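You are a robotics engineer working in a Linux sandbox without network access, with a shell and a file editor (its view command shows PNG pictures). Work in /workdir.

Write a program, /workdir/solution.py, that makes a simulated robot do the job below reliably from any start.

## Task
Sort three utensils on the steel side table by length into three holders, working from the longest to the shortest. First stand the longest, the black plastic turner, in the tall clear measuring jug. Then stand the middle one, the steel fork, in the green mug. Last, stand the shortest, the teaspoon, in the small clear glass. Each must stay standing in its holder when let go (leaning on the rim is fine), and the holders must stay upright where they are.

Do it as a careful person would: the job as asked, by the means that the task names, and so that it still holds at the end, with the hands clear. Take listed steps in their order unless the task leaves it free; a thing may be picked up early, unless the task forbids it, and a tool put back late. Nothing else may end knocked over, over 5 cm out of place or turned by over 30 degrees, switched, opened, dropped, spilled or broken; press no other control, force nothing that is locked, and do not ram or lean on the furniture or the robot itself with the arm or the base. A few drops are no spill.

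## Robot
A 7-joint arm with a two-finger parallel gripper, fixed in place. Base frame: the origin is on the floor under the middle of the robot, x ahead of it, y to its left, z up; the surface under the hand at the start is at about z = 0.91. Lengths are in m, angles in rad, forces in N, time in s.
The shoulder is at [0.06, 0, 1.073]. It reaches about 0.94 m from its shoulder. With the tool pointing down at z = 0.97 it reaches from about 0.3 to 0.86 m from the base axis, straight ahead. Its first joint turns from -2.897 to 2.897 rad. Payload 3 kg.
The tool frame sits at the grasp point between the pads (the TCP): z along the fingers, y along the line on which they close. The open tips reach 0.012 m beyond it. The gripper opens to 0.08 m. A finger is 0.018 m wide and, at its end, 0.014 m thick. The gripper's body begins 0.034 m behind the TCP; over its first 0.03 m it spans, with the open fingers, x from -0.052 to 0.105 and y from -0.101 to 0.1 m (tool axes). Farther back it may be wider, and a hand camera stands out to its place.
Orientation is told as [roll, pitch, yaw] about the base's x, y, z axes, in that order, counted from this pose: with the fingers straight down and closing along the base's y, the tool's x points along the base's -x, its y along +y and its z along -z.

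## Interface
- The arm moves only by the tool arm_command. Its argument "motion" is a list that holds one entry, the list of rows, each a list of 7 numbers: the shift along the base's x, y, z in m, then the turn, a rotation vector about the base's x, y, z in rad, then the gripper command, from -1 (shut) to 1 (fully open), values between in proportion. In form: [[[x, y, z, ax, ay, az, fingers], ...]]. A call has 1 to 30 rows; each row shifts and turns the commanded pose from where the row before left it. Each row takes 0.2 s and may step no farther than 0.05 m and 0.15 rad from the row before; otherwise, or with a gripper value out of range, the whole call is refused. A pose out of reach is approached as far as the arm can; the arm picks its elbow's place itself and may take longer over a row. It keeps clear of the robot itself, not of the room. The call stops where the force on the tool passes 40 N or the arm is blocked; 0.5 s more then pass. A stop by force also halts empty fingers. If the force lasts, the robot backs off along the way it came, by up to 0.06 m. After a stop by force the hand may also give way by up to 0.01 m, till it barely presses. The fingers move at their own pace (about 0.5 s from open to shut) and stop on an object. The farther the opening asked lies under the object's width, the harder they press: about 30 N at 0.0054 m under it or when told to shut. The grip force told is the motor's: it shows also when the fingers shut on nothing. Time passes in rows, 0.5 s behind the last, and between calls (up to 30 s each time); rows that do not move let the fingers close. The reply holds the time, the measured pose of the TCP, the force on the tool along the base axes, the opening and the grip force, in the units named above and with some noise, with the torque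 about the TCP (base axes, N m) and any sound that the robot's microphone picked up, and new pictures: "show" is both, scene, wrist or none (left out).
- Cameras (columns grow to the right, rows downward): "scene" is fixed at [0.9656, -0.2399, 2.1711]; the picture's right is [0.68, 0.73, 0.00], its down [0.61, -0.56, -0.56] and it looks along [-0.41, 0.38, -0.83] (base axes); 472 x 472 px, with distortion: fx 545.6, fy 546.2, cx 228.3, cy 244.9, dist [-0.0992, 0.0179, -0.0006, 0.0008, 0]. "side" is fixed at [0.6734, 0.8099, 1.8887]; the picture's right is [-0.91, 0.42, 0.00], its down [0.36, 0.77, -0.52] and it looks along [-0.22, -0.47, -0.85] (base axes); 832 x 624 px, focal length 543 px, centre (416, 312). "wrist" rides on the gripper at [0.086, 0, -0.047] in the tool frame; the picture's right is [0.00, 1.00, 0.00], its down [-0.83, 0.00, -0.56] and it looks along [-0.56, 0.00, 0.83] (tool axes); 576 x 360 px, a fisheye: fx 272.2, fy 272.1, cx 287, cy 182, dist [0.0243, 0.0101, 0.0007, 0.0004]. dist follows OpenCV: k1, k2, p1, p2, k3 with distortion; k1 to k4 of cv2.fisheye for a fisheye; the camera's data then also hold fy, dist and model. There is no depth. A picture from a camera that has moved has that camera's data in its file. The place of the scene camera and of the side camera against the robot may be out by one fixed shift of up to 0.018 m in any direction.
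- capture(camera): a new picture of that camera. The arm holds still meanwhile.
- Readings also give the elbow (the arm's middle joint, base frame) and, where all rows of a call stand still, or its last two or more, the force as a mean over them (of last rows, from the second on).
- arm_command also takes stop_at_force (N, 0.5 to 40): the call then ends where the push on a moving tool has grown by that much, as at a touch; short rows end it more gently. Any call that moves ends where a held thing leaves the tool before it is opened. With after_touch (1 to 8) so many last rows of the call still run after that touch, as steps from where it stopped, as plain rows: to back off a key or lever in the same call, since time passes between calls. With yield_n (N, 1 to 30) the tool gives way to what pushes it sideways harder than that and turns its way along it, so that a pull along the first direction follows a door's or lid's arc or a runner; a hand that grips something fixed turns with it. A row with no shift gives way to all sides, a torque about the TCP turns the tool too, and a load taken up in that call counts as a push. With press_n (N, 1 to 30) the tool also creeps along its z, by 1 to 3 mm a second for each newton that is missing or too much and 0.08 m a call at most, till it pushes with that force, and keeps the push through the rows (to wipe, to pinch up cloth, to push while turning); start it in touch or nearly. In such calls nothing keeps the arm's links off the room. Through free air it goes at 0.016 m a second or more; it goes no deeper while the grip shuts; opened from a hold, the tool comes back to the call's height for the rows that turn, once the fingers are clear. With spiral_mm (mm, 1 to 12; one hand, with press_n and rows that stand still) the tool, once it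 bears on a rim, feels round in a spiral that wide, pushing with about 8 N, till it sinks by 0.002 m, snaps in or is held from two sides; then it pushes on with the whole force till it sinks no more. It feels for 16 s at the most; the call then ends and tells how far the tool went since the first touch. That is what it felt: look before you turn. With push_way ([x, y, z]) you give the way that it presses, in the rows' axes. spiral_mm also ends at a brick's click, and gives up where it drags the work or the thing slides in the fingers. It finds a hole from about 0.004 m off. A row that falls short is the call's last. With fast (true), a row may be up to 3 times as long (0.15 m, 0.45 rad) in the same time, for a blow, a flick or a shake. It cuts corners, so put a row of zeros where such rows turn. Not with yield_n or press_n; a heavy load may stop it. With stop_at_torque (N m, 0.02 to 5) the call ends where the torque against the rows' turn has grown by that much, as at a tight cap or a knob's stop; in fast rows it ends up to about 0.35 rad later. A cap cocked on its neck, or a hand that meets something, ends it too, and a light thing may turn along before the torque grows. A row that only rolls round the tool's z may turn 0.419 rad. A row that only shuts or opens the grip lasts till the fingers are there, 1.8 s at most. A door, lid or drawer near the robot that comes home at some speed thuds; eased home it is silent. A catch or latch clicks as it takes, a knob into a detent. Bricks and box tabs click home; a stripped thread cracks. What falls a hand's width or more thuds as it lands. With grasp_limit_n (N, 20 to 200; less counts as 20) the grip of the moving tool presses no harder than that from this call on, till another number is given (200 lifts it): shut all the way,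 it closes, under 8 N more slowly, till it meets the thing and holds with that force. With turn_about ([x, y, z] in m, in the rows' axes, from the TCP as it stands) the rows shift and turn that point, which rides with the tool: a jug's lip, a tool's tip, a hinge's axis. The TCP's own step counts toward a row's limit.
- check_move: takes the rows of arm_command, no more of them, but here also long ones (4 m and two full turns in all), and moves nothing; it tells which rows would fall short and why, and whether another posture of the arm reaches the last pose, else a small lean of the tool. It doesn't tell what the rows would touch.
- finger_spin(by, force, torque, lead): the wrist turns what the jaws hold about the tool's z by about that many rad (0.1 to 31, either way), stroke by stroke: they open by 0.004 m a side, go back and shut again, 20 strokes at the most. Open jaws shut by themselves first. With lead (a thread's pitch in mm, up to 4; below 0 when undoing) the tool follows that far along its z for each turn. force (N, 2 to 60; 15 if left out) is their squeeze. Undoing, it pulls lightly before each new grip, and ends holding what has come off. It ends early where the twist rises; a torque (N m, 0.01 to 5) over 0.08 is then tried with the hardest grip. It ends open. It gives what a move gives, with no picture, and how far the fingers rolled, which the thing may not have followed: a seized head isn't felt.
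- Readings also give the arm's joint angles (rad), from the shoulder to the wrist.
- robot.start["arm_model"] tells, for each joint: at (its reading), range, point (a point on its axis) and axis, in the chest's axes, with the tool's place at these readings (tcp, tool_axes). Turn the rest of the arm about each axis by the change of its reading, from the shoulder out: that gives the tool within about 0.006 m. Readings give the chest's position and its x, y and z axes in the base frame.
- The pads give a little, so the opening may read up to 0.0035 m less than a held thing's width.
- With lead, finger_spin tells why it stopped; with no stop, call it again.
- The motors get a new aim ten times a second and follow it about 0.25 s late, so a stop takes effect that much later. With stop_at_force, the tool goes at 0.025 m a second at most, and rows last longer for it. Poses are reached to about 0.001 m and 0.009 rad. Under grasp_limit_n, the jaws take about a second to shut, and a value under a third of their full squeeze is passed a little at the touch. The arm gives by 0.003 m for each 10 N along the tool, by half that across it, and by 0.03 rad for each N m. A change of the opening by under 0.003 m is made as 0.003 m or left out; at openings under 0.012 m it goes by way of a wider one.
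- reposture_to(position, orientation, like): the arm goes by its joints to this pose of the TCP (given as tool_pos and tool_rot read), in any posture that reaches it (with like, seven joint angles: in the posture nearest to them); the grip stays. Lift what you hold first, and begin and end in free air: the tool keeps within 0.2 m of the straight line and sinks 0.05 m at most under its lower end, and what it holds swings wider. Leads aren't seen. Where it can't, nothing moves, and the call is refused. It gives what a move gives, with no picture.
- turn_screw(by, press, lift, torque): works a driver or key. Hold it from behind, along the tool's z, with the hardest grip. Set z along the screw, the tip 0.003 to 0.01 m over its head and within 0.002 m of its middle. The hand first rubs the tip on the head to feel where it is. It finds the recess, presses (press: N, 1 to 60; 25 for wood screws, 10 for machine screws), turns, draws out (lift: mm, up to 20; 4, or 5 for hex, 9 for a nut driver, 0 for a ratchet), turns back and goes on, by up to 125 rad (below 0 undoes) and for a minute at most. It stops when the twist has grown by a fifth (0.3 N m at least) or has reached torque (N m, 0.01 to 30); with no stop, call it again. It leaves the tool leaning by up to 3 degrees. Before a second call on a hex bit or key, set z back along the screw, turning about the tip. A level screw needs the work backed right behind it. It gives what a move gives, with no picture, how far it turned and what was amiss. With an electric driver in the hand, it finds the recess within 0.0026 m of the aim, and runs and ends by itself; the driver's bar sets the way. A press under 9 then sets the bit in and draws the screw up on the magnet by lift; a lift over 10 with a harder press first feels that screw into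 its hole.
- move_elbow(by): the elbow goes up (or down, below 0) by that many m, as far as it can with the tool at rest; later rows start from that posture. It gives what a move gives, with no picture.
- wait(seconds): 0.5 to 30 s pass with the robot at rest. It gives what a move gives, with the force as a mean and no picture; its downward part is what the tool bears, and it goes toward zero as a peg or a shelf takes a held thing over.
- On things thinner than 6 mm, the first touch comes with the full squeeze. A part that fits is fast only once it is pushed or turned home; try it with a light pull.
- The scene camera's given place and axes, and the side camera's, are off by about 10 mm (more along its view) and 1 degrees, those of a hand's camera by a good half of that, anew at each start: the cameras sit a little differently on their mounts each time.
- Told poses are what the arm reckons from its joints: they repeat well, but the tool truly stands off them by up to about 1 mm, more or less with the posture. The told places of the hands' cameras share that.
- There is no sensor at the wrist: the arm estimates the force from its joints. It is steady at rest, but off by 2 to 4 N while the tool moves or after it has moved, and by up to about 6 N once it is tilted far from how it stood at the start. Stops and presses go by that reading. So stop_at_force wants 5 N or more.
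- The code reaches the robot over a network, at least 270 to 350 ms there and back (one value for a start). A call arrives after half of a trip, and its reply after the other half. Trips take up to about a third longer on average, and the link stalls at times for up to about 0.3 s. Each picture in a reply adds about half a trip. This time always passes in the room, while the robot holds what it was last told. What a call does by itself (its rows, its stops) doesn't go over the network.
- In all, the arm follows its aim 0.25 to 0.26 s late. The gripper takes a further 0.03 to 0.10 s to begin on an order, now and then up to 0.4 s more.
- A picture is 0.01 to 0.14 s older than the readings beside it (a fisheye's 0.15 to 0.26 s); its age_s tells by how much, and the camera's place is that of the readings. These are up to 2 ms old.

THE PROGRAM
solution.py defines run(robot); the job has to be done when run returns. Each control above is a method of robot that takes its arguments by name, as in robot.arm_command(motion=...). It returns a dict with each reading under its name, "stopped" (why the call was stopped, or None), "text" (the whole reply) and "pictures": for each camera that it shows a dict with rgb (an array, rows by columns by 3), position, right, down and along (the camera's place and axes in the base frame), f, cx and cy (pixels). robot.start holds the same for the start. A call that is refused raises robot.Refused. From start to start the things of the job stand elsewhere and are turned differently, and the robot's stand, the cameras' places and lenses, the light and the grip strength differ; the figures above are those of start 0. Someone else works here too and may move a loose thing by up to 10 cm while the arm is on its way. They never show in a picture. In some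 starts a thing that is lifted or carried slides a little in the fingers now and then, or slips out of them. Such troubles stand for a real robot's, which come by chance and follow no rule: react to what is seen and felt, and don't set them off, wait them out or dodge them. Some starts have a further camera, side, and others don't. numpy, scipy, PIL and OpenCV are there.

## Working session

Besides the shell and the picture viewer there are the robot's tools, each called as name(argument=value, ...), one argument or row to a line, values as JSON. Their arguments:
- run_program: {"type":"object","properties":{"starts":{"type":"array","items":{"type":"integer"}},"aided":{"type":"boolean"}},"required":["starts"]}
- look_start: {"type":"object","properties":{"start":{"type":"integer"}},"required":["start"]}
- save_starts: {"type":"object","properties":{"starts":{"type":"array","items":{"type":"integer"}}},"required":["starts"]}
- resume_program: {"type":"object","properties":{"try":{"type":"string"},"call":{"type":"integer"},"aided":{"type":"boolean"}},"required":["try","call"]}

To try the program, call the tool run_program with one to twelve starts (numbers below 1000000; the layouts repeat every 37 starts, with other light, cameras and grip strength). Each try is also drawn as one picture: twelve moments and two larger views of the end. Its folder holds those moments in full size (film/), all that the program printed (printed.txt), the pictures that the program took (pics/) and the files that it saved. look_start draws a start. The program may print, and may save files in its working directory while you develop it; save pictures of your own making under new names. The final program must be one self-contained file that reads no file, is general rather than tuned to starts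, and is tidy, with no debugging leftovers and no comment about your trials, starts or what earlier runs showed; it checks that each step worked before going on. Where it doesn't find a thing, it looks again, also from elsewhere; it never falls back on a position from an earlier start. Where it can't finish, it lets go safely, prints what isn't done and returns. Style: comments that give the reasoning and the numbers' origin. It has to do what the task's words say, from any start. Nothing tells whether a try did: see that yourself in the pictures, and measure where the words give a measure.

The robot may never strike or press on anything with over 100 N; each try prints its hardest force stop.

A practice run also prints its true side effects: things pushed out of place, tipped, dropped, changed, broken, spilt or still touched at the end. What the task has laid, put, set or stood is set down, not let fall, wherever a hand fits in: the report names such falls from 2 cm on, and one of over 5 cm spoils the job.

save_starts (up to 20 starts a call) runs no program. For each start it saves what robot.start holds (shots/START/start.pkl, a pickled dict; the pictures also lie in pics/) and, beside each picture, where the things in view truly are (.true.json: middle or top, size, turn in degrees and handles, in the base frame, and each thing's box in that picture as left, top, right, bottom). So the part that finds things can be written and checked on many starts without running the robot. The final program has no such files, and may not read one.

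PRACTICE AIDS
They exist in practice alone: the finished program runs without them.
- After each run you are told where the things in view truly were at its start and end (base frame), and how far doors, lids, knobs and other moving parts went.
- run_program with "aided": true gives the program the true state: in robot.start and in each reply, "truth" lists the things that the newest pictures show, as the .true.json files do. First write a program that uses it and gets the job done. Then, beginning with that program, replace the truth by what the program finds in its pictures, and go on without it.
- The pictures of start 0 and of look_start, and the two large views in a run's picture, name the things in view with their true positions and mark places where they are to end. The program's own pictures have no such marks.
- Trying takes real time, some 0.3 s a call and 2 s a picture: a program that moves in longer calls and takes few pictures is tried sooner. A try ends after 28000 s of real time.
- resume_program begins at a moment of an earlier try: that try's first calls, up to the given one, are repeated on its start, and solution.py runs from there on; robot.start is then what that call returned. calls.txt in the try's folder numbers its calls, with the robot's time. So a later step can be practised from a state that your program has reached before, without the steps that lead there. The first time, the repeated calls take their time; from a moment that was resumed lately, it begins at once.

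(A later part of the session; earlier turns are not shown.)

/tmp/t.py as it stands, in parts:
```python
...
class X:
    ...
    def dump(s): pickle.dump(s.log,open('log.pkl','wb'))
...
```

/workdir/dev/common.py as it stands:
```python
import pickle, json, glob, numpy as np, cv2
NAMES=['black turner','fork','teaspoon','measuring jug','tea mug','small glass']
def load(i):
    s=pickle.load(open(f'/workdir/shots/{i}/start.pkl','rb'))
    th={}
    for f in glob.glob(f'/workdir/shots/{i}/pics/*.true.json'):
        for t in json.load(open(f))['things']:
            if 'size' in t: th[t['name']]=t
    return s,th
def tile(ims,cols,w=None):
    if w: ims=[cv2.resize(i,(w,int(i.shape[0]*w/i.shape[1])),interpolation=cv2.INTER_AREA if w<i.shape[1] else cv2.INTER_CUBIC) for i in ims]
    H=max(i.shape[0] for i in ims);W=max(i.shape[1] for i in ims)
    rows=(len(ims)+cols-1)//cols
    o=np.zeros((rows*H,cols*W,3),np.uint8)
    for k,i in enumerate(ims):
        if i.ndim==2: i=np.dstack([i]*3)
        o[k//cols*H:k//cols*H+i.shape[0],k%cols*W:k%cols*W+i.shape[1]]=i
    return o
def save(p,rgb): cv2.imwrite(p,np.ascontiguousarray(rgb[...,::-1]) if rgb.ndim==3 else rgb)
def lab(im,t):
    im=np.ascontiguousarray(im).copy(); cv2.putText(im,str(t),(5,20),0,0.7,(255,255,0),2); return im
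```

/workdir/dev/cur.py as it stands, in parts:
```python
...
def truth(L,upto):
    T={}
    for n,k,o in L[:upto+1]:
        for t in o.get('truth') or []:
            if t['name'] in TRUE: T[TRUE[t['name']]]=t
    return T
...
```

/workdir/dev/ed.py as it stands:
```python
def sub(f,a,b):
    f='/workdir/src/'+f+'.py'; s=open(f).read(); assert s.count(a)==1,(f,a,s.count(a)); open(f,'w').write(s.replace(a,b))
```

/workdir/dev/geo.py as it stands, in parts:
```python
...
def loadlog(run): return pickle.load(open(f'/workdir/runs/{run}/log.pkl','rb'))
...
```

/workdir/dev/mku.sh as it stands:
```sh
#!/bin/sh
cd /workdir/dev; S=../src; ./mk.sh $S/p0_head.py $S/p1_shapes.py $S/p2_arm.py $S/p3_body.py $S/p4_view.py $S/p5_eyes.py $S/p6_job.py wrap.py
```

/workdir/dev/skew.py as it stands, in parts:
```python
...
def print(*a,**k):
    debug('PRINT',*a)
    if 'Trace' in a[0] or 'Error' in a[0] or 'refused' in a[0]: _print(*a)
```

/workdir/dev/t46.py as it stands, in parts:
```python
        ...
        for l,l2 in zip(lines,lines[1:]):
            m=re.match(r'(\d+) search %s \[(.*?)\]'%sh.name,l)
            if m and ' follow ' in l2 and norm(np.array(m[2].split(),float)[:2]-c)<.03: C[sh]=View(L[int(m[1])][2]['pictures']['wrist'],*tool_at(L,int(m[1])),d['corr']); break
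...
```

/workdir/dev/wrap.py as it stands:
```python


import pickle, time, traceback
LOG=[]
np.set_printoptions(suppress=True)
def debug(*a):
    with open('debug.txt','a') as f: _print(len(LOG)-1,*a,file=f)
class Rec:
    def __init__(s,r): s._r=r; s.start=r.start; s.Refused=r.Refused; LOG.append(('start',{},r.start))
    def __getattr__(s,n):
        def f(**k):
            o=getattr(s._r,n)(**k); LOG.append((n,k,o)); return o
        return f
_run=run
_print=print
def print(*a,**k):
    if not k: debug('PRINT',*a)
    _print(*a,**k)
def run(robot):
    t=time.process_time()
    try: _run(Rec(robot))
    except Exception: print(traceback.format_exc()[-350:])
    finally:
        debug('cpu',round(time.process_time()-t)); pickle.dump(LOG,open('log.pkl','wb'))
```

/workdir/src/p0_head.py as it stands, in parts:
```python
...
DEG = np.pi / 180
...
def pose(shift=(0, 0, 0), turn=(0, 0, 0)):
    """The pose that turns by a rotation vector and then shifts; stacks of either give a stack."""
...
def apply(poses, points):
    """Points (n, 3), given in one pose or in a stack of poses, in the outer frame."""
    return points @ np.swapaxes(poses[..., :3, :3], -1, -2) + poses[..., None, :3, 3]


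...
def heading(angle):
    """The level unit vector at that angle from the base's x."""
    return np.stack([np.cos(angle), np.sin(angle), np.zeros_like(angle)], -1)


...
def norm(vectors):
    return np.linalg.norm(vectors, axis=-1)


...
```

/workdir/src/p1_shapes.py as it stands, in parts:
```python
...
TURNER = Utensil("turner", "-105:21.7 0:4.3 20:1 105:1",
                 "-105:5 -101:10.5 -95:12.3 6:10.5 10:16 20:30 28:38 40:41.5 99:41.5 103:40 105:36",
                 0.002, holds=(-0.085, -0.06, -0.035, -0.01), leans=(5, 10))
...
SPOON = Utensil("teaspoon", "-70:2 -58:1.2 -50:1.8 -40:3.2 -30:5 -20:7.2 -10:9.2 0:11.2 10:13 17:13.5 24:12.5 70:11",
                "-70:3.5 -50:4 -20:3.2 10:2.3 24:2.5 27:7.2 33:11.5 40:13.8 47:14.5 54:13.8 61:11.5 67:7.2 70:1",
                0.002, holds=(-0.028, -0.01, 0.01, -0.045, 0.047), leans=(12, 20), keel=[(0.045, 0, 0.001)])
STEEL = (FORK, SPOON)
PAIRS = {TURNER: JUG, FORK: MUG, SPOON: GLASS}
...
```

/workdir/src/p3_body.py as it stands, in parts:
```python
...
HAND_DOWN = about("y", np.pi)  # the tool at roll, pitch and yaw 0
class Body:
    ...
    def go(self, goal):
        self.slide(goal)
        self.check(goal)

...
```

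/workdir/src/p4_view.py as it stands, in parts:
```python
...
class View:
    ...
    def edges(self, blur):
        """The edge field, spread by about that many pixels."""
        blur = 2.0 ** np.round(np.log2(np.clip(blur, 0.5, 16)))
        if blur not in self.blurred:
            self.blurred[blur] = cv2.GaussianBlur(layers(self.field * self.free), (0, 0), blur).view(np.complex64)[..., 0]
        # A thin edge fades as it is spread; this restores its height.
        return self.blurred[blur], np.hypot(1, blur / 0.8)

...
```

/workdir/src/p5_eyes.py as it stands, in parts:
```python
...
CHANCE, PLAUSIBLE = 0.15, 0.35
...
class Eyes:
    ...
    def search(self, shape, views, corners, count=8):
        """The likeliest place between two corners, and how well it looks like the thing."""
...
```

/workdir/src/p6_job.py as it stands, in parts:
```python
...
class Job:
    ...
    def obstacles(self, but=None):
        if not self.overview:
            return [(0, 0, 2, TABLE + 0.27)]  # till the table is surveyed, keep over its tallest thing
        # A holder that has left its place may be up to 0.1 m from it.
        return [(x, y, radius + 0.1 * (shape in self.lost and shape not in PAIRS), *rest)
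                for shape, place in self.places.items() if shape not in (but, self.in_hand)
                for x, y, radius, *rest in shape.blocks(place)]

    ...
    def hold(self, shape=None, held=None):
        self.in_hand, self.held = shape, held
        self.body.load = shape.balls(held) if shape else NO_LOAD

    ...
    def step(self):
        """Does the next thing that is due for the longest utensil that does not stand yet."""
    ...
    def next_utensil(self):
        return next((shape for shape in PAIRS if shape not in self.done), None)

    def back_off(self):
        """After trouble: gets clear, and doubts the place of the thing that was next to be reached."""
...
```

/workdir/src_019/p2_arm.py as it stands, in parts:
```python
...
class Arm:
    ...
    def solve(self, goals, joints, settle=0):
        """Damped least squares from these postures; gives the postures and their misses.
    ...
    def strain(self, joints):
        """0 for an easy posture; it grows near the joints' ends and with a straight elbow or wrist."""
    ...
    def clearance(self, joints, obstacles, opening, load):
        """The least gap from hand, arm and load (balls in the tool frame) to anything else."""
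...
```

View /workdir/dev/a.png

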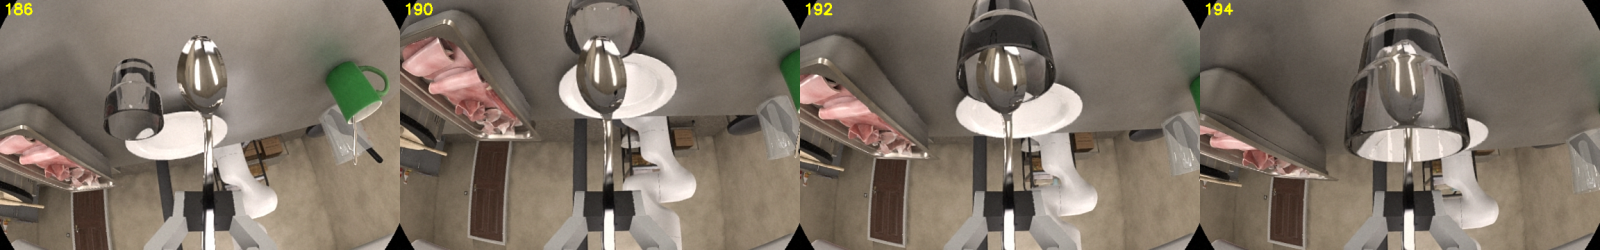

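```bash
cd /workdir/dev; export OMP_NUM_THREADS=1; python - <<'E'
from ed import sub
sub('p5_eyes','''        least = 0.5 if shape is TURNER else PLAUSIBLE  # black is plain on any ground
''','''        # Black is plain on any ground.  Steel may be faint or overhang the table, so the bar for it
        # sinks as other matches are ruled out; the looks before a grip test it again.
        least = 0.5 if shape is TURNER else max(0.25, 0.32 - 0.02 * len(self.spurned)) if shape in STEEL else PLAUSIBLE
''')
sub('p4_view','''        return (self.size / 2 - np.abs(apply(np.linalg.inv(self.place), points)[..., :2])).min(-1)
''','''        return (self.size / 2 - np.abs(apply(np.linalg.inv(self.place), points)[..., :2])).min(-1)

    def way_in(self, point, margin):
        """The shortest level shift that brings a point so far inside all edges."""
        local, half = (point - self.place[:3, 3]) @ self.place[:3, :2], self.size / 2 - margin
        return self.place[:3, :2] @ (np.clip(local, -half, half) - local)
''')
sub('p3_body','''    def route(self, joints, obstacles, risk):''','''    def can_slide(self, goal, obstacles):
        """Whether a shift to this pose is in easy reach and, once it has begun, leaves 15 mm of room."""
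        joints, miss = self.arm.solve(np.linspace(self.tool, goal, 5)[1:], np.tile(self.joints, (4, 1)))
        return (miss.max() < 0.002 and np.isfinite(self.arm.strain(joints)).all()
                and self.arm.clearance(joints, obstacles, self.opening, self.load).min() > 0.015)

    def route(self, joints, obstacles, risk):''')
sub('p6_job','''        self.hold(shape, pose(spine[norm(spine).argmin()] * [0, -1, 0]) @ held)
        self.body.go(above)
''','''        self.hold(shape, pose(spine[norm(spine).argmin()] * [0, -1, 0]) @ held)
        # Should it slip, it lands up to 50 mm aside; so from near the table's edge it is lifted inland.
        inland = pose(self.eyes.top.way_in(self.places[shape][:3, 3], 0.13)) @ above
        debug('inland', np.round(inland[:3, 3] - above[:3, 3], 3), self.body.can_slide(inland, self.obstacles()))
        self.body.go(inland if self.body.can_slide(inland, self.obstacles()) else above)
''')
sub('p6_job','''        """Steps on till all three are seen standing: that takes 13 to 19 steps, and each mishap about 3 more."""
        for _ in range(60):
            try:
                self.step()
            except Trouble as trouble:
                print(f"Trouble: {trouble}.")
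                self.back_off()
            if not self.next_utensil():
                return
''','''        """Steps on till all three are seen standing, or till more tries seem useless."""
        troubles = 0
        for _ in range(90):  # with every utensil laid aside once, the job is 19 steps; a mishap adds about 4
            try:
                self.step()
            except Trouble as trouble:
                print(f"Trouble: {trouble}.")
                troubles += 1
                self.back_off()
            if not self.next_utensil() or troubles == 16:
                return
''')
E
./mku.sh; grep -n 'capture' ../runs/020_start79/calls.txt | sed -n 20,26p
```

```text
92:92 205.0 s capture
95:95 209.4 s capture
103:103 224.1 s capture
105:105 226.8 s capture
112:112 240.2 s capture
114:114 244.2 s capture
116:116 251.0 s capture
```

run_program(
  starts=[79,116,153,61,62,63,64,65,66,68,69,70],
  aided=true,
)

```text
start 79: the program ran to its end; ended at 463 s after 209 calls; force stops 0; side effects: none; picture: runs/021_start79/film.png
truly, at the start (base frame, m): black turner middle [0.186, 0.288, 0.932], turned -85.0 degrees; measuring jug middle [0.579, -0.139, 0.982], turned -82.0 degrees; fork middle [0.699, 0.047, 0.921], turned -33.0 degrees; tea mug middle [0.43, 0.182, 0.957], turned 102.0 degrees; teaspoon middle [0.655, 0.537, 0.917], turned -139.0 degrees; small glass middle [0.68, 0.252, 0.95], turned -84.0 degrees; white dish middle [0.172, 0.337, 0.921], turned 135.0 degrees; cured ham slice middle [0.052, 0.497, 0.953], its own corners [[0.07, 0.537, 0.953], [0.01, 0.479, 0.951], [0.033, 0.453, 0.957], [0.095, 0.512, 0.955]], 64% lying open
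truly, at the end (base frame, m): black turner middle [0.601, -0.147, 1.014], turned -43.0 degrees; measuring jug middle [0.579, -0.139, 0.982], turned -83.0 degrees; fork middle [0.419, 0.187, 0.998], turned -58.0 degrees; tea mug middle [0.43, 0.182, 0.957], turned 102.0 degrees; teaspoon middle [0.674, 0.264, 0.975], turned -63.0 degrees; small glass middle [0.682, 0.248, 0.95], turned -84.0 degrees; kitchen roll middle [0.965, 0.095, 1.025], turned 135.0 degrees
Trouble: the teaspoon is not where it was.
The turner stands in the measuring jug.
The fork stands in the green mug.
The teaspoon stands in the small glass.

start 116: the program ran to its end; ended at 394 s after 173 calls; force stops 0; side effects: none; picture: runs/021_start116/film.png
truly, at the start (base frame, m): black turner middle [0.186, 0.288, 0.932], turned -85.0 degrees; measuring jug middle [0.579, -0.139, 0.982], turned -82.0 degrees; fork middle [0.699, 0.047, 0.921], turned -33.0 degrees; tea mug middle [0.43, 0.182, 0.957], turned 102.0 degrees; teaspoon middle [0.655, 0.537, 0.917], turned -139.0 degrees; small glass middle [0.68, 0.252, 0.95], turned -84.0 degrees; cured ham slice middle [0.052, 0.497, 0.953], its own corners [[0.07, 0.537, 0.953], [0.01, 0.479, 0.951], [0.033, 0.453, 0.957], [0.095, 0.512, 0.955]], 64% lying open; white dish middle [0.172, 0.337, 0.921], turned 135.0 degrees; ham slice middle [0.079, 0.588, 0.958], its own corners [[0.12, 0.566, 0.952], [0.046, 0.623, 0.95], [0.043, 0.618, 0.953], [0.128, 0.562, 0.955]], 28% lying open; ham slice middle [0.009, 0.542, 0.961], its own corners [[0.026, 0.544, 0.976], [0.002, 0.568, 0.964], [-0.014, 0.523, 0.966], [0.021, 0.526, 0.969]], 46% lying open
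truly, at the end (base frame, m): black turner middle [0.593, -0.141, 1.009], turned -46.0 degrees; measuring jug middle [0.579, -0.139, 0.982], turned -83.0 degrees; fork middle [0.42, 0.187, 0.998], turned -60.0 degrees; tea mug middle [0.43, 0.182, 0.957], turned 102.0 degrees; teaspoon middle [0.696, 0.242, 0.975], turned 148.0 degrees; small glass middle [0.68, 0.252, 0.95], turned -84.0 degrees; kitchen roll middle [0.965, 0.095, 1.025], turned 135.0 degrees
The turner stands in the measuring jug.
The fork stands in the green mug.
The teaspoon stands in the small glass.

start 153: the program ran to its end; ended at 470 s after 207 calls; force stops 0; side effects: none; picture: runs/021_start153/film.png
truly, at the start (base frame, m): black turner middle [0.186, 0.288, 0.932], turned -85.0 degrees; measuring jug middle [0.579, -0.139, 0.982], turned -82.0 degrees; fork middle [0.699, 0.047, 0.921], turned -33.0 degrees; tea mug middle [0.43, 0.182, 0.957], turned 102.0 degrees; teaspoon middle [0.655, 0.537, 0.917], turned -139.0 degrees; small glass middle [0.68, 0.252, 0.95], turned -84.0 degrees
truly, at the end (base frame, m): black turner middle [0.594, -0.141, 1.009], turned -46.0 degrees; measuring jug middle [0.579, -0.139, 0.982], turned -83.0 degrees; fork middle [0.411, 0.178, 0.998], turned -29.0 degrees; tea mug middle [0.43, 0.182, 0.957], turned 103.0 degrees; teaspoon middle [0.669, 0.266, 0.976], turned -49.0 degrees; small glass middle [0.68, 0.252, 0.95], turned -84.0 degrees; kitchen roll middle [0.965, 0.095, 1.025], turned 135.0 degrees
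Trouble: the fork is not where it was.
The turner stands in the measuring jug.
The fork stands in the green mug.
The teaspoon stands in the small glass.

start 61: the program ran to its end; ended at 391 s after 172 calls; force stops 0; side effects: none; picture: runs/021_start61/film.png
truly, at the start (base frame, m): black turner middle [0.186, 0.429, 0.932], turned -85.0 degrees; measuring jug middle [0.502, 0.164, 0.982], turned -139.0 degrees; fork middle [0.696, 0.284, 0.921], turned -59.0 degrees; tea mug middle [0.449, 0.344, 0.957], turned -26.0 degrees; teaspoon middle [0.564, 0.499, 0.917], turned 178.0 degrees; small glass middle [0.238, 0.653, 0.95], turned -83.0 degrees; cured ham slice middle [-0.027, 0.601, 0.958], its own corners [[-0.002, 0.604, 0.951], [-0.035, 0.624, 0.951], [-0.042, 0.607, 0.973], [-0.018, 0.593, 0.972]], 38% lying open; cured ham slice middle [-0.032, 0.628, 0.96], its own corners [[0.0, 0.616, 0.966], [-0.044, 0.652, 0.968], [-0.064, 0.617, 0.958], [-0.037, 0.608, 0.975]], 54% lying open; cured ham slice middle [0.052, 0.638, 0.953], its own corners [[0.07, 0.678, 0.953], [0.01, 0.621, 0.951], [0.033, 0.594, 0.957], [0.095, 0.654, 0.955]], 64% lying open; cured ham slice middle [-0.033, 0.631, 0.95], its own corners [[0.027, 0.62, 0.95], [-0.053, 0.693, 0.95], [-0.089, 0.634, 0.95], [-0.024, 0.573, 0.95]], 100% lying open; cured ham slice middle [-0.064, 0.635, 0.957], its own corners [[-0.042, 0.648, 0.955], [-0.063, 0.653, 0.972], [-0.076, 0.61, 0.964], [-0.054, 0.619, 0.951]], 31% lying open; cured ham slice middle [-0.013, 0.661, 0.956], its own corners [[0.023, 0.647, 0.954], [-0.015, 0.683, 0.966], [-0.046, 0.663, 0.953], [-0.015, 0.653, 0.968]], 37% lying open; ham slice middle [0.009, 0.683, 0.961], its own corners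 [[0.026, 0.686, 0.976], [0.002, 0.709, 0.964], [-0.014, 0.664, 0.966], [0.021, 0.667, 0.969]], 46% lying open; ham slice middle [0.012, 0.704, 0.959], its own corners [[0.025, 0.691, 0.981], [0.003, 0.708, 0.974], [-0.017, 0.692, 0.954], [0.032, 0.68, 0.957]], 35% lying open; white dish middle [0.172, 0.478, 0.921], turned 135.0 degrees; ham slice middle [0.037, 0.698, 0.95], its own corners [[0.097, 0.681, 0.95], [0.031, 0.755, 0.95], [-0.02, 0.719, 0.95], [0.042, 0.639, 0.95]], 100% lying open
truly, at the end (base frame, m): black turner middle [0.536, 0.168, 1.009], turned -13.0 degrees; measuring jug middle [0.502, 0.164, 0.982], turned -139.0 degrees; fork middle [0.41, 0.339, 0.998], turned 31.0 degrees; tea mug middle [0.448, 0.344, 0.957], turned -26.0 degrees; teaspoon middle [0.224, 0.654, 0.976], turned -1.0 degrees; small glass middle [0.242, 0.653, 0.95], turned -83.0 degrees; ham slice middle [0.079, 0.73, 0.958], its own corners [[0.12, 0.707, 0.952], [0.046, 0.764, 0.95], [0.043, 0.759, 0.953], [0.128, 0.703, 0.955]], 28% lying open; ham slice middle [0.114, 0.776, 0.956], its own corners [[0.149, 0.761, 0.956], [0.084, 0.808, 0.954], [0.067, 0.784, 0.958], [0.126, 0.736, 0.953]], 30% lying open; ham slice middle [0.107, 0.761, 0.95], its own corners [[0.164, 0.757, 0.95], [0.1, 0.819, 0.95], [0.047, 0.785, 0.95], [0.116, 0.704, 0.95]], 100% lying open; cured ham slice middle [0.052, 0.638, 0.953], its own corners [[0.07, 0.678, 0.953], [0.01, 0.621, 0.951], [0.033, 0.594, 0.957], [0.095, 0.654, 0.955]], 64% lying open; ham slice middle [0.037, 0.698, 0.95], its own corners [[0.097, 0.681, 0.95], [0.031, 0.755, 0.95], [-0.02, 0.719, 0.95], [0.042, 0.639, 0.95]], 100% lying open; drain shelf middle [0.037, 0.697, 0.931], turned 133.0 degrees; ham slice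 middle [0.009, 0.683, 0.961], its own corners [[0.026, 0.686, 0.976], [0.002, 0.709, 0.964], [-0.014, 0.664, 0.966], [0.021, 0.667, 0.969]], 46% lying open; ham slice middle [0.012, 0.704, 0.959], its own corners [[0.025, 0.691, 0.981], [0.003, 0.708, 0.974], [-0.017, 0.692, 0.954], [0.032, 0.68, 0.957]], 35% lying open; white dish middle [0.172, 0.478, 0.921], turned 135.0 degrees; ham pan middle [0.037, 0.697, 0.943], turned 133.0 degrees
Trouble: the utensil slipped out of the fingers.
Trouble: the utensil slipped out of the fingers.
The turner stands in the measuring jug.
The fork stands in the green mug.
The teaspoon stands in the small glass.

start 62: the program ran to its end; ended at 390 s after 173 calls; force stops 0; side effects: none; picture: runs/021_start62/film.png
truly, at the start (base frame, m): black turner middle [0.186, 0.358, 0.932], turned -85.0 degrees; measuring jug middle [0.866, 0.134, 0.982], turned 3.0 degrees; fork middle [0.518, 0.548, 0.921], turned -116.0 degrees; tea mug middle [0.481, 0.266, 0.957], turned -149.0 degrees; teaspoon middle [0.682, 0.459, 0.917], turned -117.0 degrees; small glass middle [0.39, 0.415, 0.95], turned 146.0 degrees
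truly, at the end (base frame, m): black turner middle [0.872, 0.12, 1.009], turned -33.0 degrees; measuring jug middle [0.866, 0.134, 0.982], turned 3.0 degrees; fork middle [0.471, 0.283, 0.998], turned -16.0 degrees; tea mug middle [0.481, 0.266, 0.957], turned -149.0 degrees; teaspoon middle [0.377, 0.402, 0.976], turned 42.0 degrees; small glass middle [0.39, 0.415, 0.95], turned 146.0 degrees; white dish middle [0.172, 0.407, 0.921], turned 135.0 degrees
The turner stands in the measuring jug.
The fork stands in the green mug.
The teaspoon stands in the small glass.

start 63: the program ran to its end; ended at 363 s after 157 calls; force stops 0; side effects: none; picture: runs/021_start63/film.png
truly, at the start (base frame, m): black turner middle [0.186, 0.358, 0.932], turned -85.0 degrees; measuring jug middle [0.567, 0.131, 0.982], turned 15.0 degrees; fork middle [0.725, 0.402, 0.921], turned -23.0 degrees; tea mug middle [0.466, 0.347, 0.957], turned 45.0 degrees; teaspoon middle [0.26, 0.61, 0.917], turned -138.0 degrees; small glass middle [0.567, 0.495, 0.95], turned -90.0 degrees
truly, at the end (base frame, m): black turner middle [0.567, 0.147, 1.009], turned 54.0 degrees; measuring jug middle [0.567, 0.131, 0.982], turned 15.0 degrees; fork middle [0.426, 0.336, 0.998], turned -1.0 degrees; tea mug middle [0.466, 0.347, 0.957], turned 45.0 degrees; teaspoon middle [0.553, 0.507, 0.975], turned -41.0 degrees; small glass middle [0.567, 0.495, 0.95], turned -90.0 degrees; kitchen roll middle [0.88, 0.251, 1.025], turned 135.0 degrees
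The turner stands in the measuring jug.
The fork stands in the green mug.
The teaspoon stands in the small glass.

start 64: the program ran to its end; ended at 409 s after 177 calls; force stops 0; side effects: none; picture: runs/021_start64/film.png
truly, at the start (base frame, m): black turner middle [0.151, 0.394, 0.932], turned -85.0 degrees; measuring jug middle [0.631, 0.041, 0.982], turned -132.0 degrees; fork middle [0.728, 0.488, 0.921], turned 56.0 degrees; tea mug middle [0.485, 0.165, 0.957], turned 178.0 degrees; teaspoon middle [0.573, 0.693, 0.917], turned 39.0 degrees; small glass middle [0.554, 0.563, 0.95], turned -64.0 degrees
truly, at the end (base frame, m): black turner middle [0.656, 0.034, 1.009], turned -51.0 degrees; measuring jug middle [0.631, 0.041, 0.982], turned -132.0 degrees; fork middle [0.515, 0.188, 0.998], turned -119.0 degrees; tea mug middle [0.485, 0.166, 0.957], turned 178.0 degrees; teaspoon middle [0.557, 0.581, 0.976], turned -95.0 degrees; small glass middle [0.554, 0.563, 0.95], turned -64.0 degrees; greasing pad middle [0.332, 0.827, 0.942], turned 135.0 degrees
The turner stands in the measuring jug.
The fork stands in the green mug.
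The teaspoon stands in the small glass.

start 65: the program ran to its end; ended at 363 s after 150 calls; force stops 0; side effects: none; picture: runs/021_start65/film.png
truly, at the start (base frame, m): black turner middle [0.222, 0.394, 0.932], turned -85.0 degrees; measuring jug middle [0.598, 0.03, 0.982], turned 159.0 degrees; fork middle [0.73, 0.326, 0.921], turned 156.0 degrees; tea mug middle [0.602, 0.45, 0.957], turned -16.0 degrees; teaspoon middle [0.404, 0.614, 0.917], turned -12.0 degrees; small glass middle [0.428, 0.415, 0.95], turned 87.0 degrees
truly, at the end (base frame, m): black turner middle [0.62, 0.002, 1.009], turned -72.0 degrees; measuring jug middle [0.598, 0.029, 0.982], turned 159.0 degrees; fork middle [0.57, 0.477, 0.998], turned -59.0 degrees; tea mug middle [0.602, 0.45, 0.957], turned -16.0 degrees; teaspoon middle [0.41, 0.419, 0.975], turned -13.0 degrees; small glass middle [0.428, 0.415, 0.95], turned 87.0 degrees; white dish middle [0.207, 0.443, 0.921], turned 135.0 degrees
The turner stands in the measuring jug.
The fork stands in the green mug.
The teaspoon stands in the small glass.

start 66: the program ran to its end; ended at 344 s after 150 calls; force stops 0; side effects: none; picture: runs/021_start66/film.png
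truly, at the start (base frame, m): black turner middle [0.222, 0.323, 0.932], turned -85.0 degrees; measuring jug middle [0.705, 0.079, 0.982], turned 109.0 degrees; fork middle [0.699, 0.361, 0.921], turned -176.0 degrees; tea mug middle [0.415, 0.143, 0.957], turned -73.0 degrees; teaspoon middle [0.581, 0.584, 0.917], turned 77.0 degrees; small glass middle [0.319, 0.528, 0.95], turned 102.0 degrees
truly, at the end (base frame, m): black turner middle [0.733, 0.055, 1.009], turned -22.0 degrees; measuring jug middle [0.706, 0.078, 0.982], turned 109.0 degrees; fork middle [0.383, 0.16, 0.998], turned -1.0 degrees; tea mug middle [0.415, 0.143, 0.957], turned -73.0 degrees; teaspoon middle [0.301, 0.529, 0.975], turned -3.0 degrees; small glass middle [0.319, 0.528, 0.95], turned 102.0 degrees; ham slice middle [0.149, 0.67, 0.956], its own corners [[0.185, 0.655, 0.956], [0.119, 0.702, 0.954], [0.102, 0.678, 0.958], [0.161, 0.63, 0.953]], 30% lying open; ham slice middle [0.142, 0.655, 0.95], its own corners [[0.199, 0.651, 0.95], [0.136, 0.713, 0.95], [0.082, 0.678, 0.95], [0.152, 0.597, 0.95]], 100% lying open; ham slice middle [0.114, 0.623, 0.958], its own corners [[0.155, 0.601, 0.952], [0.082, 0.658, 0.95], [0.078, 0.653, 0.953], [0.163, 0.597, 0.955]], 28% lying open; greasing pad middle [0.403, 0.757, 0.942], turned 135.0 degrees; cured ham slice middle [0.087, 0.532, 0.953], its own corners [[0.105, 0.572, 0.953], [0.046, 0.515, 0.951], [0.068, 0.488, 0.957], [0.13, 0.548, 0.955]], 64% lying open; white dish middle [0.207, 0.372, 0.921], turned 135.0 degrees; ham slice middle [0.072, 0.592, 0.95], its own corners [[0.132, 0.574, 0.95], [0.066, 0.649, 0.95], [0.015, 0.613, 0.95], [0.077, 0.533, 0.95]], 100% lying open; drain shelf middle [0.073, 0.591, 0.931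], turned 133.0 degrees; ham slice middle [0.044, 0.577, 0.961], its own corners [[0.061, 0.58, 0.976], [0.037, 0.603, 0.964], [0.021, 0.558, 0.966], [0.056, 0.561, 0.969]], 46% lying open; ham pan middle [0.073, 0.591, 0.943], turned 133.0 degrees
The turner stands in the measuring jug.
The fork stands in the green mug.
The teaspoon stands in the small glass.

start 68: the program ran to its end; ended at 326 s after 131 calls; force stops 0; side effects: none; picture: runs/021_start68/film.png
truly, at the start (base frame, m): black turner middle [0.222, 0.394, 0.932], turned -85.0 degrees; measuring jug middle [0.469, 0.207, 0.982], turned 176.0 degrees; fork middle [0.742, 0.477, 0.921], turned -34.0 degrees; tea mug middle [0.723, 0.302, 0.957], turned 139.0 degrees; teaspoon middle [0.588, 0.492, 0.917], turned -25.0 degrees; small glass middle [0.484, 0.695, 0.95], turned -28.0 degrees; cured ham slice middle [0.087, 0.603, 0.953], its own corners [[0.105, 0.643, 0.953], [0.046, 0.586, 0.951], [0.068, 0.559, 0.957], [0.13, 0.618, 0.955]], 64% lying open; cured ham slice middle [0.008, 0.566, 0.958], its own corners [[0.033, 0.569, 0.951], [0.001, 0.589, 0.951], [-0.007, 0.571, 0.973], [0.017, 0.558, 0.972]], 38% lying open; cured ham slice middle [0.004, 0.593, 0.96], its own corners [[0.036, 0.581, 0.966], [-0.009, 0.617, 0.968], [-0.028, 0.581, 0.958], [-0.001, 0.572, 0.975]], 54% lying open; white dish middle [0.207, 0.443, 0.921], turned 135.0 degrees; ham slice middle [0.044, 0.648, 0.961], its own corners [[0.061, 0.65, 0.976], [0.037, 0.674, 0.964], [0.021, 0.629, 0.966], [0.056, 0.632, 0.969]], 46% lying open; cured ham slice middle [0.022, 0.626, 0.956], its own corners [[0.058, 0.612, 0.954], [0.02, 0.648, 0.966], [-0.01, 0.628, 0.953], [0.021, 0.618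, 0.968]], 37% lying open; cured ham slice middle [0.003, 0.596, 0.95], its own corners [[0.062, 0.584, 0.95], [-0.018, 0.658, 0.95], [-0.054, 0.598, 0.95], [0.011, 0.537, 0.95]], 100% lying open; cured ham slice middle [-0.029, 0.6, 0.957], its own corners [[-0.007, 0.612, 0.955], [-0.028, 0.618, 0.972], [-0.041, 0.574, 0.964], [-0.019, 0.583, 0.951]], 31% lying open; ham slice middle [0.047, 0.669, 0.959], its own corners [[0.06, 0.656, 0.981], [0.039, 0.673, 0.974], [0.019, 0.657, 0.954], [0.067, 0.645, 0.957]], 35% lying open; ham slice middle [0.072, 0.662, 0.95], its own corners [[0.132, 0.645, 0.95], [0.066, 0.72, 0.95], [0.015, 0.684, 0.95], [0.077, 0.604, 0.95]], 100% lying open
truly, at the end (base frame, m): black turner middle [0.504, 0.192, 1.009], turned -36.0 degrees; measuring jug middle [0.469, 0.207, 0.982], turned 177.0 degrees; fork middle [0.729, 0.316, 0.998], turned -76.0 degrees; tea mug middle [0.723, 0.302, 0.957], turned 139.0 degrees; teaspoon middle [0.481, 0.713, 0.975], turned -79.0 degrees; small glass middle [0.484, 0.695, 0.95], turned -28.0 degrees; greasing pad middle [0.403, 0.827, 0.942], turned 135.0 degrees; ham slice middle [0.149, 0.741, 0.956], its own corners [[0.185, 0.726, 0.956], [0.119, 0.773, 0.954], [0.102, 0.749, 0.958], [0.161, 0.701, 0.953]], 30% lying open; ham slice middle [0.142, 0.726, 0.95], its own corners [[0.199, 0.722, 0.95], [0.136, 0.783, 0.95], [0.082, 0.749, 0.95], [0.152, 0.668, 0.95]], 100% lying open; ham slice middle [0.114, 0.694, 0.958], its own corners [[0.155, 0.672, 0.952], [0.082, 0.729, 0.95], [0.078, 0.724, 0.953], [0.163, 0.668, 0.955]], 28% lying open
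truly, parts that move: pail handle turns from 0 (shut) to 190 (open) degrees: -0 at the start, -0 to -0 on the way, -0 at the end
The turner stands in the measuring jug.
The fork stands in the green mug.
The teaspoon stands in the small glass.

start 69: the program ran to its end; ended at 412 s after 176 calls; force stops 0; side effects: none; picture: runs/021_start69/film.png
truly, at the start (base frame, m): black turner middle [0.222, 0.323, 0.932], turned -85.0 degrees; measuring jug middle [0.79, -0.011, 0.982], turned 51.0 degrees; fork middle [0.843, 0.231, 0.921], turned 41.0 degrees; tea mug middle [0.565, 0.331, 0.957], turned 167.0 degrees; teaspoon middle [0.436, 0.637, 0.917], turned -160.0 degrees; small glass middle [0.451, 0.429, 0.95], turned 166.0 degrees; white dish middle [0.207, 0.372, 0.921], turned 135.0 degrees
truly, at the end (base frame, m): black turner middle [0.797, -0.041, 1.009], turned -48.0 degrees; measuring jug middle [0.79, -0.012, 0.982], turned 51.0 degrees; fork middle [0.582, 0.353, 0.998], turned -89.0 degrees; tea mug middle [0.565, 0.331, 0.957], turned 167.0 degrees; teaspoon middle [0.451, 0.447, 0.975], turned -90.0 degrees; small glass middle [0.451, 0.429, 0.95], turned 166.0 degrees; white dish middle [0.207, 0.372, 0.921], turned 135.0 degrees; greasing pad middle [0.403, 0.757, 0.942], turned 135.0 degrees
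truly, parts that move: pail handle turns from 0 (shut) to 190 (open) degrees: -0 at the start, -0 to -0 on the way, -0 at the end
The turner stands in the measuring jug.
The fork stands in the green mug.
The teaspoon stands in the small glass.

start 70: the program ran to its end; ended at 456 s after 182 calls; force stops 0; side effects: none; picture: runs/021_start70/film.png
truly, at the start (base frame, m): black turner middle [0.151, 0.323, 0.932], turned -85.0 degrees; measuring jug middle [0.791, 0.031, 0.982], turned 101.0 degrees; fork middle [0.745, 0.323, 0.921], turned 63.0 degrees; tea mug middle [0.491, -0.038, 0.957], turned 38.0 degrees; teaspoon middle [0.599, 0.349, 0.917], turned -78.0 degrees; small glass middle [0.624, 0.499, 0.95], turned -33.0 degrees; white dish middle [0.136, 0.372, 0.921], turned 135.0 degrees; cured ham slice middle [0.016, 0.532, 0.953], its own corners [[0.035, 0.572, 0.953], [-0.025, 0.515, 0.951], [-0.002, 0.488, 0.957], [0.059, 0.548, 0.955]], 64% lying open
truly, at the end (base frame, m): black turner middle [0.813, -0.001, 1.01], turned -38.0 degrees; measuring jug middle [0.791, 0.031, 0.982], turned 101.0 degrees; fork middle [0.489, -0.073, 0.998], turned 115.0 degrees; tea mug middle [0.491, -0.038, 0.957], turned 38.0 degrees; teaspoon middle [0.622, 0.517, 0.975], turned -83.0 degrees; small glass middle [0.624, 0.499, 0.95], turned -33.0 degrees
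Trouble: the utensil slipped out of the fingers.
The turner stands in the measuring jug.
The fork stands in the green mug.
The teaspoon stands in the small glass.
```

```bash
cd /workdir/dev; export OMP_NUM_THREADS=1; python audit.py '021*' | cut -c1-300; cat > t47.py <<'E'
from cur import *
import re,os
for f in sorted(glob.glob('/workdir/runs/02[01]_start*/debug.txt')):
    run=f.split('/')[3]
    if run=='020_start79': continue
    L=loadlog(run); s=run[4:]; hands=[]; cur_=None; n=0
    for l in open(f):
        w=l.split()
        if w[1]=='pick': hands=[]
        if w[1]=='hand': hands.append(w[4]+('*' if float(w[3])>max(float(w[2])+.08,.35) else ''))
        if w[1]=='stand': cur_=[x for x in PAIRS if x.name==w[2]][0]; n=0
        if w[1]=='in':
            n+=1
            if n==1 and cur_ is not TURNER:
                T=truth(L,int(w[0])); t=T[cur_]; h=T[PAIRS[cur_]]
                a=t['yaw']*DEG; d=np.subtract(t['centre'],h['centre'])
                s+=' | %s %s tilt %d off %.0f %.0f'%(cur_.name[0],','.join(hands),t['tilt'],1e3*d@heading(a),1e3*d@heading(a+np.pi/2))
    print(s)
E
timeout 500 python t47.py
```

```text
021_start116 
021_start153 fo>57@104 | "fork is not where it w"@105
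021_start61 SLIP tu@51 2s 7cm z1.01 | "utensil slipped out of"@51 | stop@51 | SLIP sp@134 2s 7cm z0.99 | "utensil slipped out of"@134 | stop@134 | GL>4@162
021_start62 
021_start63 sp fell 19
021_start64 stop@81
021_start65 stop@78
021_start66 
021_start68 fo fell 19
021_start69 
021_start70 SLIP fo@112 2s 5cm z0.98 | "utensil slipped out of"@112 | stop@112 | fo fell 19
021_start79 sp>70@133 | "teaspoon is not where "@134 | stop@171 | GL>5@200
start112 | f 7,2 tilt 82 off -24 17 | t 25*,3 tilt 71 off -2 2
start122 | f 4,5 tilt 82 off -21 -15 | t 4,5 tilt 81 off -11 -4
start129 | f 2,5 tilt 83 off 4 -0 | t 21*,1 tilt 73 off -3 -1
start141 | f 4,7*,8 tilt 84 off -10 17 | t 9,9*,3 tilt 77 off -10 2
start42 | f 3,13 tilt 82 off 4 -5 | t 9*,1 tilt 76 off -15 3
start56 | f 10,7 tilt 85 off 3 8 | t 6,10*,1 tilt 76 off -11 1
start58 | f 4,6 tilt 82 off -25 11 | t 4,4 tilt 81 off -13 1
start59 | f 5,1 tilt 82 off -4 16 | t 7,6 tilt 81 off -13 -2
start60 | f 10,7 tilt 82 off -14 -17 | t 6,5 tilt 81 off -13 -1
start84 | f 4,8 tilt 82 off 5 2 | t 7,8 tilt 82 off -13 -4
start85 | f 4,5 tilt 82 off -19 -16 | t 5,5 tilt 81 off -13 0
start116 | f 4,5 tilt 82 off 2 -5 | t 8*,4 tilt 75 off -13 0
start153 | f 9,5 tilt 82 off -0 -13 | t 5*,2 tilt 81 off -11 2
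start61 | f 4,9 tilt 82 off -24 17 | t 23*,7 tilt 71 off -4 -1
start62 | f 3,10 tilt 82 off 3 13 | t 4,5 tilt 81 off -13 -2
start63 | f 8,4 tilt 84 off -27 -13 | t 5,6 tilt 82 off -15 -1
start64 | f 6,3 tilt 82 off -23 16 | t 7*,2 tilt 78 off -11 -1
start65 | f 4,5 tilt 85 off -29 -14 | t 12*,2 tilt 80 off -11 -1
start66 | f 3,6 tilt 82 off -18 17 | t 4,5 tilt 81 off -11 0
start68 | f 7,9 tilt 82 off 3 10 | t 5,3 tilt 81 off -12 0
start69 | f 3,4 tilt 82 off -8 18 | t 4,9 tilt 81 off -13 -0
start70 | f 8,10 tilt 83 off -18 16 | t 4,5 tilt 82 off -11 0
start79 | f 4,6 tilt 84 off 3 -5 | t 25*,4 tilt 67 off -5 -1
```

```bash
cd /workdir/dev; export OMP_NUM_THREADS=1; cat > t48.py <<'E'
from cur import *
def tool_at(L,i):
    while L[i][2].get('tool_pos') is None: i-=1
    o=L[i][2]; return pose(o['tool_pos'],Rotation.from_euler('xyz',o['tool_rot']).as_rotvec())@HAND_DOWN,o['grip_width']
for run in sys.argv[1:]:
    L=loadlog(run); lines=[l.split() for l in open(f'/workdir/runs/{run}/debug.txt')]
    a=[int(w[0]) for w in lines if w[1]=='shut'][-1]; b=[int(w[0]) for w in lines if w[1]=='in'][-1]
    print(run,[' '.join(w) for w in lines if w[1] in('hand','pick') and int(w[0])>a-12])
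    for i in range(a,b+1):
        if L[i][0]=='capture': continue
        t=truth(L,i)[SPOON]; T,w=tool_at(L,i); c=apply(np.linalg.inv(T),np.array([t['centre']]))[0]
        print('  ',i,np.round(c*1e3),t['tilt'],round(np.arccos(-T[2,2])/DEG),w,end=';')
    print()
E
python t48.py 021_start79 021_start61 020_start129 020_start112 021_start116 021_start62
```

```text
021_start79 ['179 pick teaspoon 0 0.52 [[0.572, -0.0, -0.82], [-0.028, 0.0, 0.016]]', '193 hand 0.41 0.51 25', '197 hand 0.51 0.51 4']
   186 [18.  1. 24.] 11 35 0.0064;   187 [18.  1. 23.] 11 35 0.0064;   188 [17.  1. 23.] 29 41 0.0064;   189 [18.  1. 24.] 48 43 0.0064;   190 [17.  1. 24.] 65 39 0.0062;   191 [18.  0. 23.] 69 32 0.0062;   192 [17.  0. 23.] 68 29 0.0062;   194 [17.  1. 24.] 66 28 0.0062;   195 [17.  1. 24.] 66 30 0.0062;   196 [17.  0. 23.] 67 30 0.0062;   198 [18.  0. 23.] 67 31 0.0062;   200 [18.  0. 23.] 67 31 0.0062;
021_start61 ['143 pick teaspoon 4 1.33 [[0.307, -0.0, -0.952], [-0.028, 0.0, 0.015]]', '157 hand 0.36 0.45 23', '159 hand 0.4 0.4 7']
   151 [24. -1. 16.] 15 18 0.0067;   152 [25. -1. 15.] 15 18 0.0067;   153 [24. -1. 16.] 2 23 0.0064;   154 [25. -1. 16.] 14 26 0.0064;   155 [25. -1. 15.] 32 29 0.0064;   156 [25. -1. 16.] 46 30 0.0064;   158 [25. -1. 16.] 71 51 0.0064;   160 [24. -1. 16.] 71 50 0.0064;   162 [24. -1. 16.] 71 51 0.0064;
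020_start129 ['139 pick teaspoon 5 3.19 [[0.307, -0.0, -0.952], [-0.028, 0.0, 0.015]]', '155 hand 0.43 0.52 21', '159 hand 0.46 0.47 1']
   149 [25.  0. 16.] 13 18 0.0065;   150 [25.  0. 16.] 14 18 0.0065;   151 [24.  0. 16.] 12 18 0.0065;   152 [25.  0. 17.] 34 22 0.0065;   153 [24.  1. 16.] 48 28 0.0065;   154 [24.  1. 16.] 52 29 0.0065;   156 [24.  0. 16.] 60 38 0.0065;   157 [25.  1. 17.] 71 51 0.0065;   158 [25.  1. 16.] 73 54 0.0065;   160 [25.  0. 17.] 73 54 0.0065;   162 [25.  1. 16.] 73 54 0.0065;
020_start112 ['173 pick teaspoon 0 0.45 [[0.572, -0.0, -0.82], [-0.028, -0.0, 0.016]]', '186 hand 0.42 0.53 25', '190 hand 0.51 0.52 3']
   181 [18. -0. 24.] 18 35 0.0061;   182 [18.  0. 24.] 18 35 0.0061;   183 [18. -1. 24.] 19 30 0.0061;   184 [19. -1. 24.] 47 29 0.0061;   185 [19. -1. 24.] 62 30 0.0061;   187 [19. -1. 23.] 63 28 0.0061;   188 [19. -2. 23.] 68 31 0.0061;   189 [19. -1. 24.] 71 34 0.0061;   191 [19. -2. 24.] 71 34 0.0061;   193 [19. -2. 24.] 71 34 0.0061;
021_start116 ['143 pick teaspoon 0 0.47 [[0.61, -0.0, 0.792], [-0.028, -0.0, 0.001]]', '158 hand 0.54 0.65 8', '160 hand 0.65 0.65 4']
   153 [14. -1. 20.] 0 35 0.0067;   154 [14. -1. 20.] 0 35 0.0064;   155 [14. -1. 20.] 32 3 0.0064;   156 [15. -0. 20.] 61 27 0.0064;   157 [15. -0. 20.] 63 30 0.0064;   159 [14. -0. 19.] 75 40 0.0064;   161 [14.  0. 20.] 75 40 0.0064;   163 [15. -0. 20.] 75 40 0.0064;
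021_start62 ['146 pick teaspoon 0 0.52 [[0.572, -0.0, -0.82], [-0.028, 0.0, 0.016]]', '159 hand 0.54 0.54 4', '161 hand 0.56 0.57 5']
   154 [18.  0. 23.] 0 35 0.0065;   155 [18. -0. 23.] 0 35 0.0066;   156 [19. -0. 23.] 29 29 0.0066;   157 [18.  0. 23.] 53 28 0.0066;   158 [18. -0. 23.] 63 29 0.0066;   160 [18. -1. 23.] 81 46 0.0065;   162 [18. -0. 22.] 81 46 0.0065;   164 [19. -0. 22.] 81 46 0.0065;
```

```bash
cd /workdir/dev; export OMP_NUM_THREADS=1; cat > mkhand.py <<'E'
from cur import *
import re,os
def tool_at(L,i):
    while L[i][2].get('tool_pos') is None: i-=1
    o=L[i][2]; return pose(o['tool_pos'],Rotation.from_euler('xyz',o['tool_rot']).as_rotvec())@HAND_DOWN,o['grip_width']
os.makedirs('hand',exist_ok=True)
for f in sorted(glob.glob('/workdir/runs/0*_start*/debug.txt')):
    run=f.split('/')[3]
    if run<'013' or run=='020_start79' or not os.path.exists(f.replace('debug.txt','log.pkl')): continue
    lines=[l for l in open(f)]
    if not any(' hand ' in l for l in lines): continue
    L=loadlog(run); out=[]; s=''
    if not L[0][2].get('truth'): continue
    for l in lines:
        w=l.split()
        if not w[0].isdigit(): continue
        i=int(w[0])
        if w[1]=='calib':
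            c=np.array(re.search(r'\[(.*?)\]',l)[1].split(),float); corr=pose(c[:3]/1e3,c[3:]/57.3)
        if w[1]=='pick': sh=[x for x in PAIRS if x.name==w[2]][0]
        if w[1]=='shut': a=i
        if w[1]=='hand' and L[i][0]=='capture':
            t0=truth(L,a)[sh]; T0,_=tool_at(L,a); t=truth(L,i)[sh]; T,wd=tool_at(L,i)
            c0=apply(np.linalg.inv(T0),np.array([t0['centre']]))[0]; c=apply(np.linalg.inv(T),np.array([t['centre']]))[0]
            out.append(dict(run=run,i=i,shape=sh.name,pic=L[i][2]['pictures']['wrist'],tool=T,width=wd,corr=corr,T0=T0,t0=t0,t=t,c0=c0,c=c,old=w[2:]))
            d=norm(c-c0)*1e3
            if d>3.5: s+=f' {sh.name[:2]}@{i} {np.round((c-c0)*1e3)} w{wd*1e3:.1f} est{w[2:]}'
    pickle.dump(out,open(f'hand/{run}.pkl','wb'))
    if s: print(run,s.replace("'",''),flush=True)
E
timeout 560 python mkhand.py; ls hand | wc -l
```

```text
013_start21  te@153 [-4. -0.  2.] w6.3 est[0.41, 0.54, 12] te@156 [-5.  0.  2.] w6.3 est[0.58, 0.57, 1]
016_start26  fo@128 [-3. -0.  4.] w8.0 est[0.48, 0.54, 11]
016_start27  tu@80 [-1. -3.  1.] w25.0 est[0.76, 0.81, 1]
016_start30  fo@142 [-5.  0.  2.] w7.7 est[0.58, 0.59, 6] fo@146 [-4.  1.  2.] w7.7 est[0.49, 0.5, 6]
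016_start33  te@216 [-6. -0. -2.] w6.2 est[0.38, 0.45, 9]
016_start34  te@196 [-4.  0. -3.] w6.2 est[0.35, 0.5, 9] te@198 [-5.  0. -2.] w6.2 est[0.5, 0.51, 3]
018_start67  fo@102 [-4. -0.  3.] w8.0 est[0.59, 0.59, 17] fo@105 [-4. -0.  3.] w8.0 est[0.55, 0.62, 18] te@155 [-4.  1. -1.] w6.6 est[0.47, 0.47, 7]
019_start39  te@170 [-5.  0. -1.] w6.2 est[0.29, 0.61, 12] te@174 [-5. -0. -0.] w6.2 est[0.52, 0.53, 3]
019_start52  fo@117 [-3.  0.  3.] w8.4 est[0.57, 0.61, 12] fo@119 [-3. -0.  3.] w8.4 est[0.53, 0.58, 15] te@148 [-5.  0. -2.] w6.5 est[0.36, 0.49, 8] te@150 [-4.  1. -2.] w6.5 est[0.45, 0.47, 7]
019_start92  te@261 [0. 3. 5.] w1.5 est[0.36, 0.36, 4]
021_start65  te@134 [-4. -0.  0.] w6.4 est[0.41, 0.6, 12]
65
```

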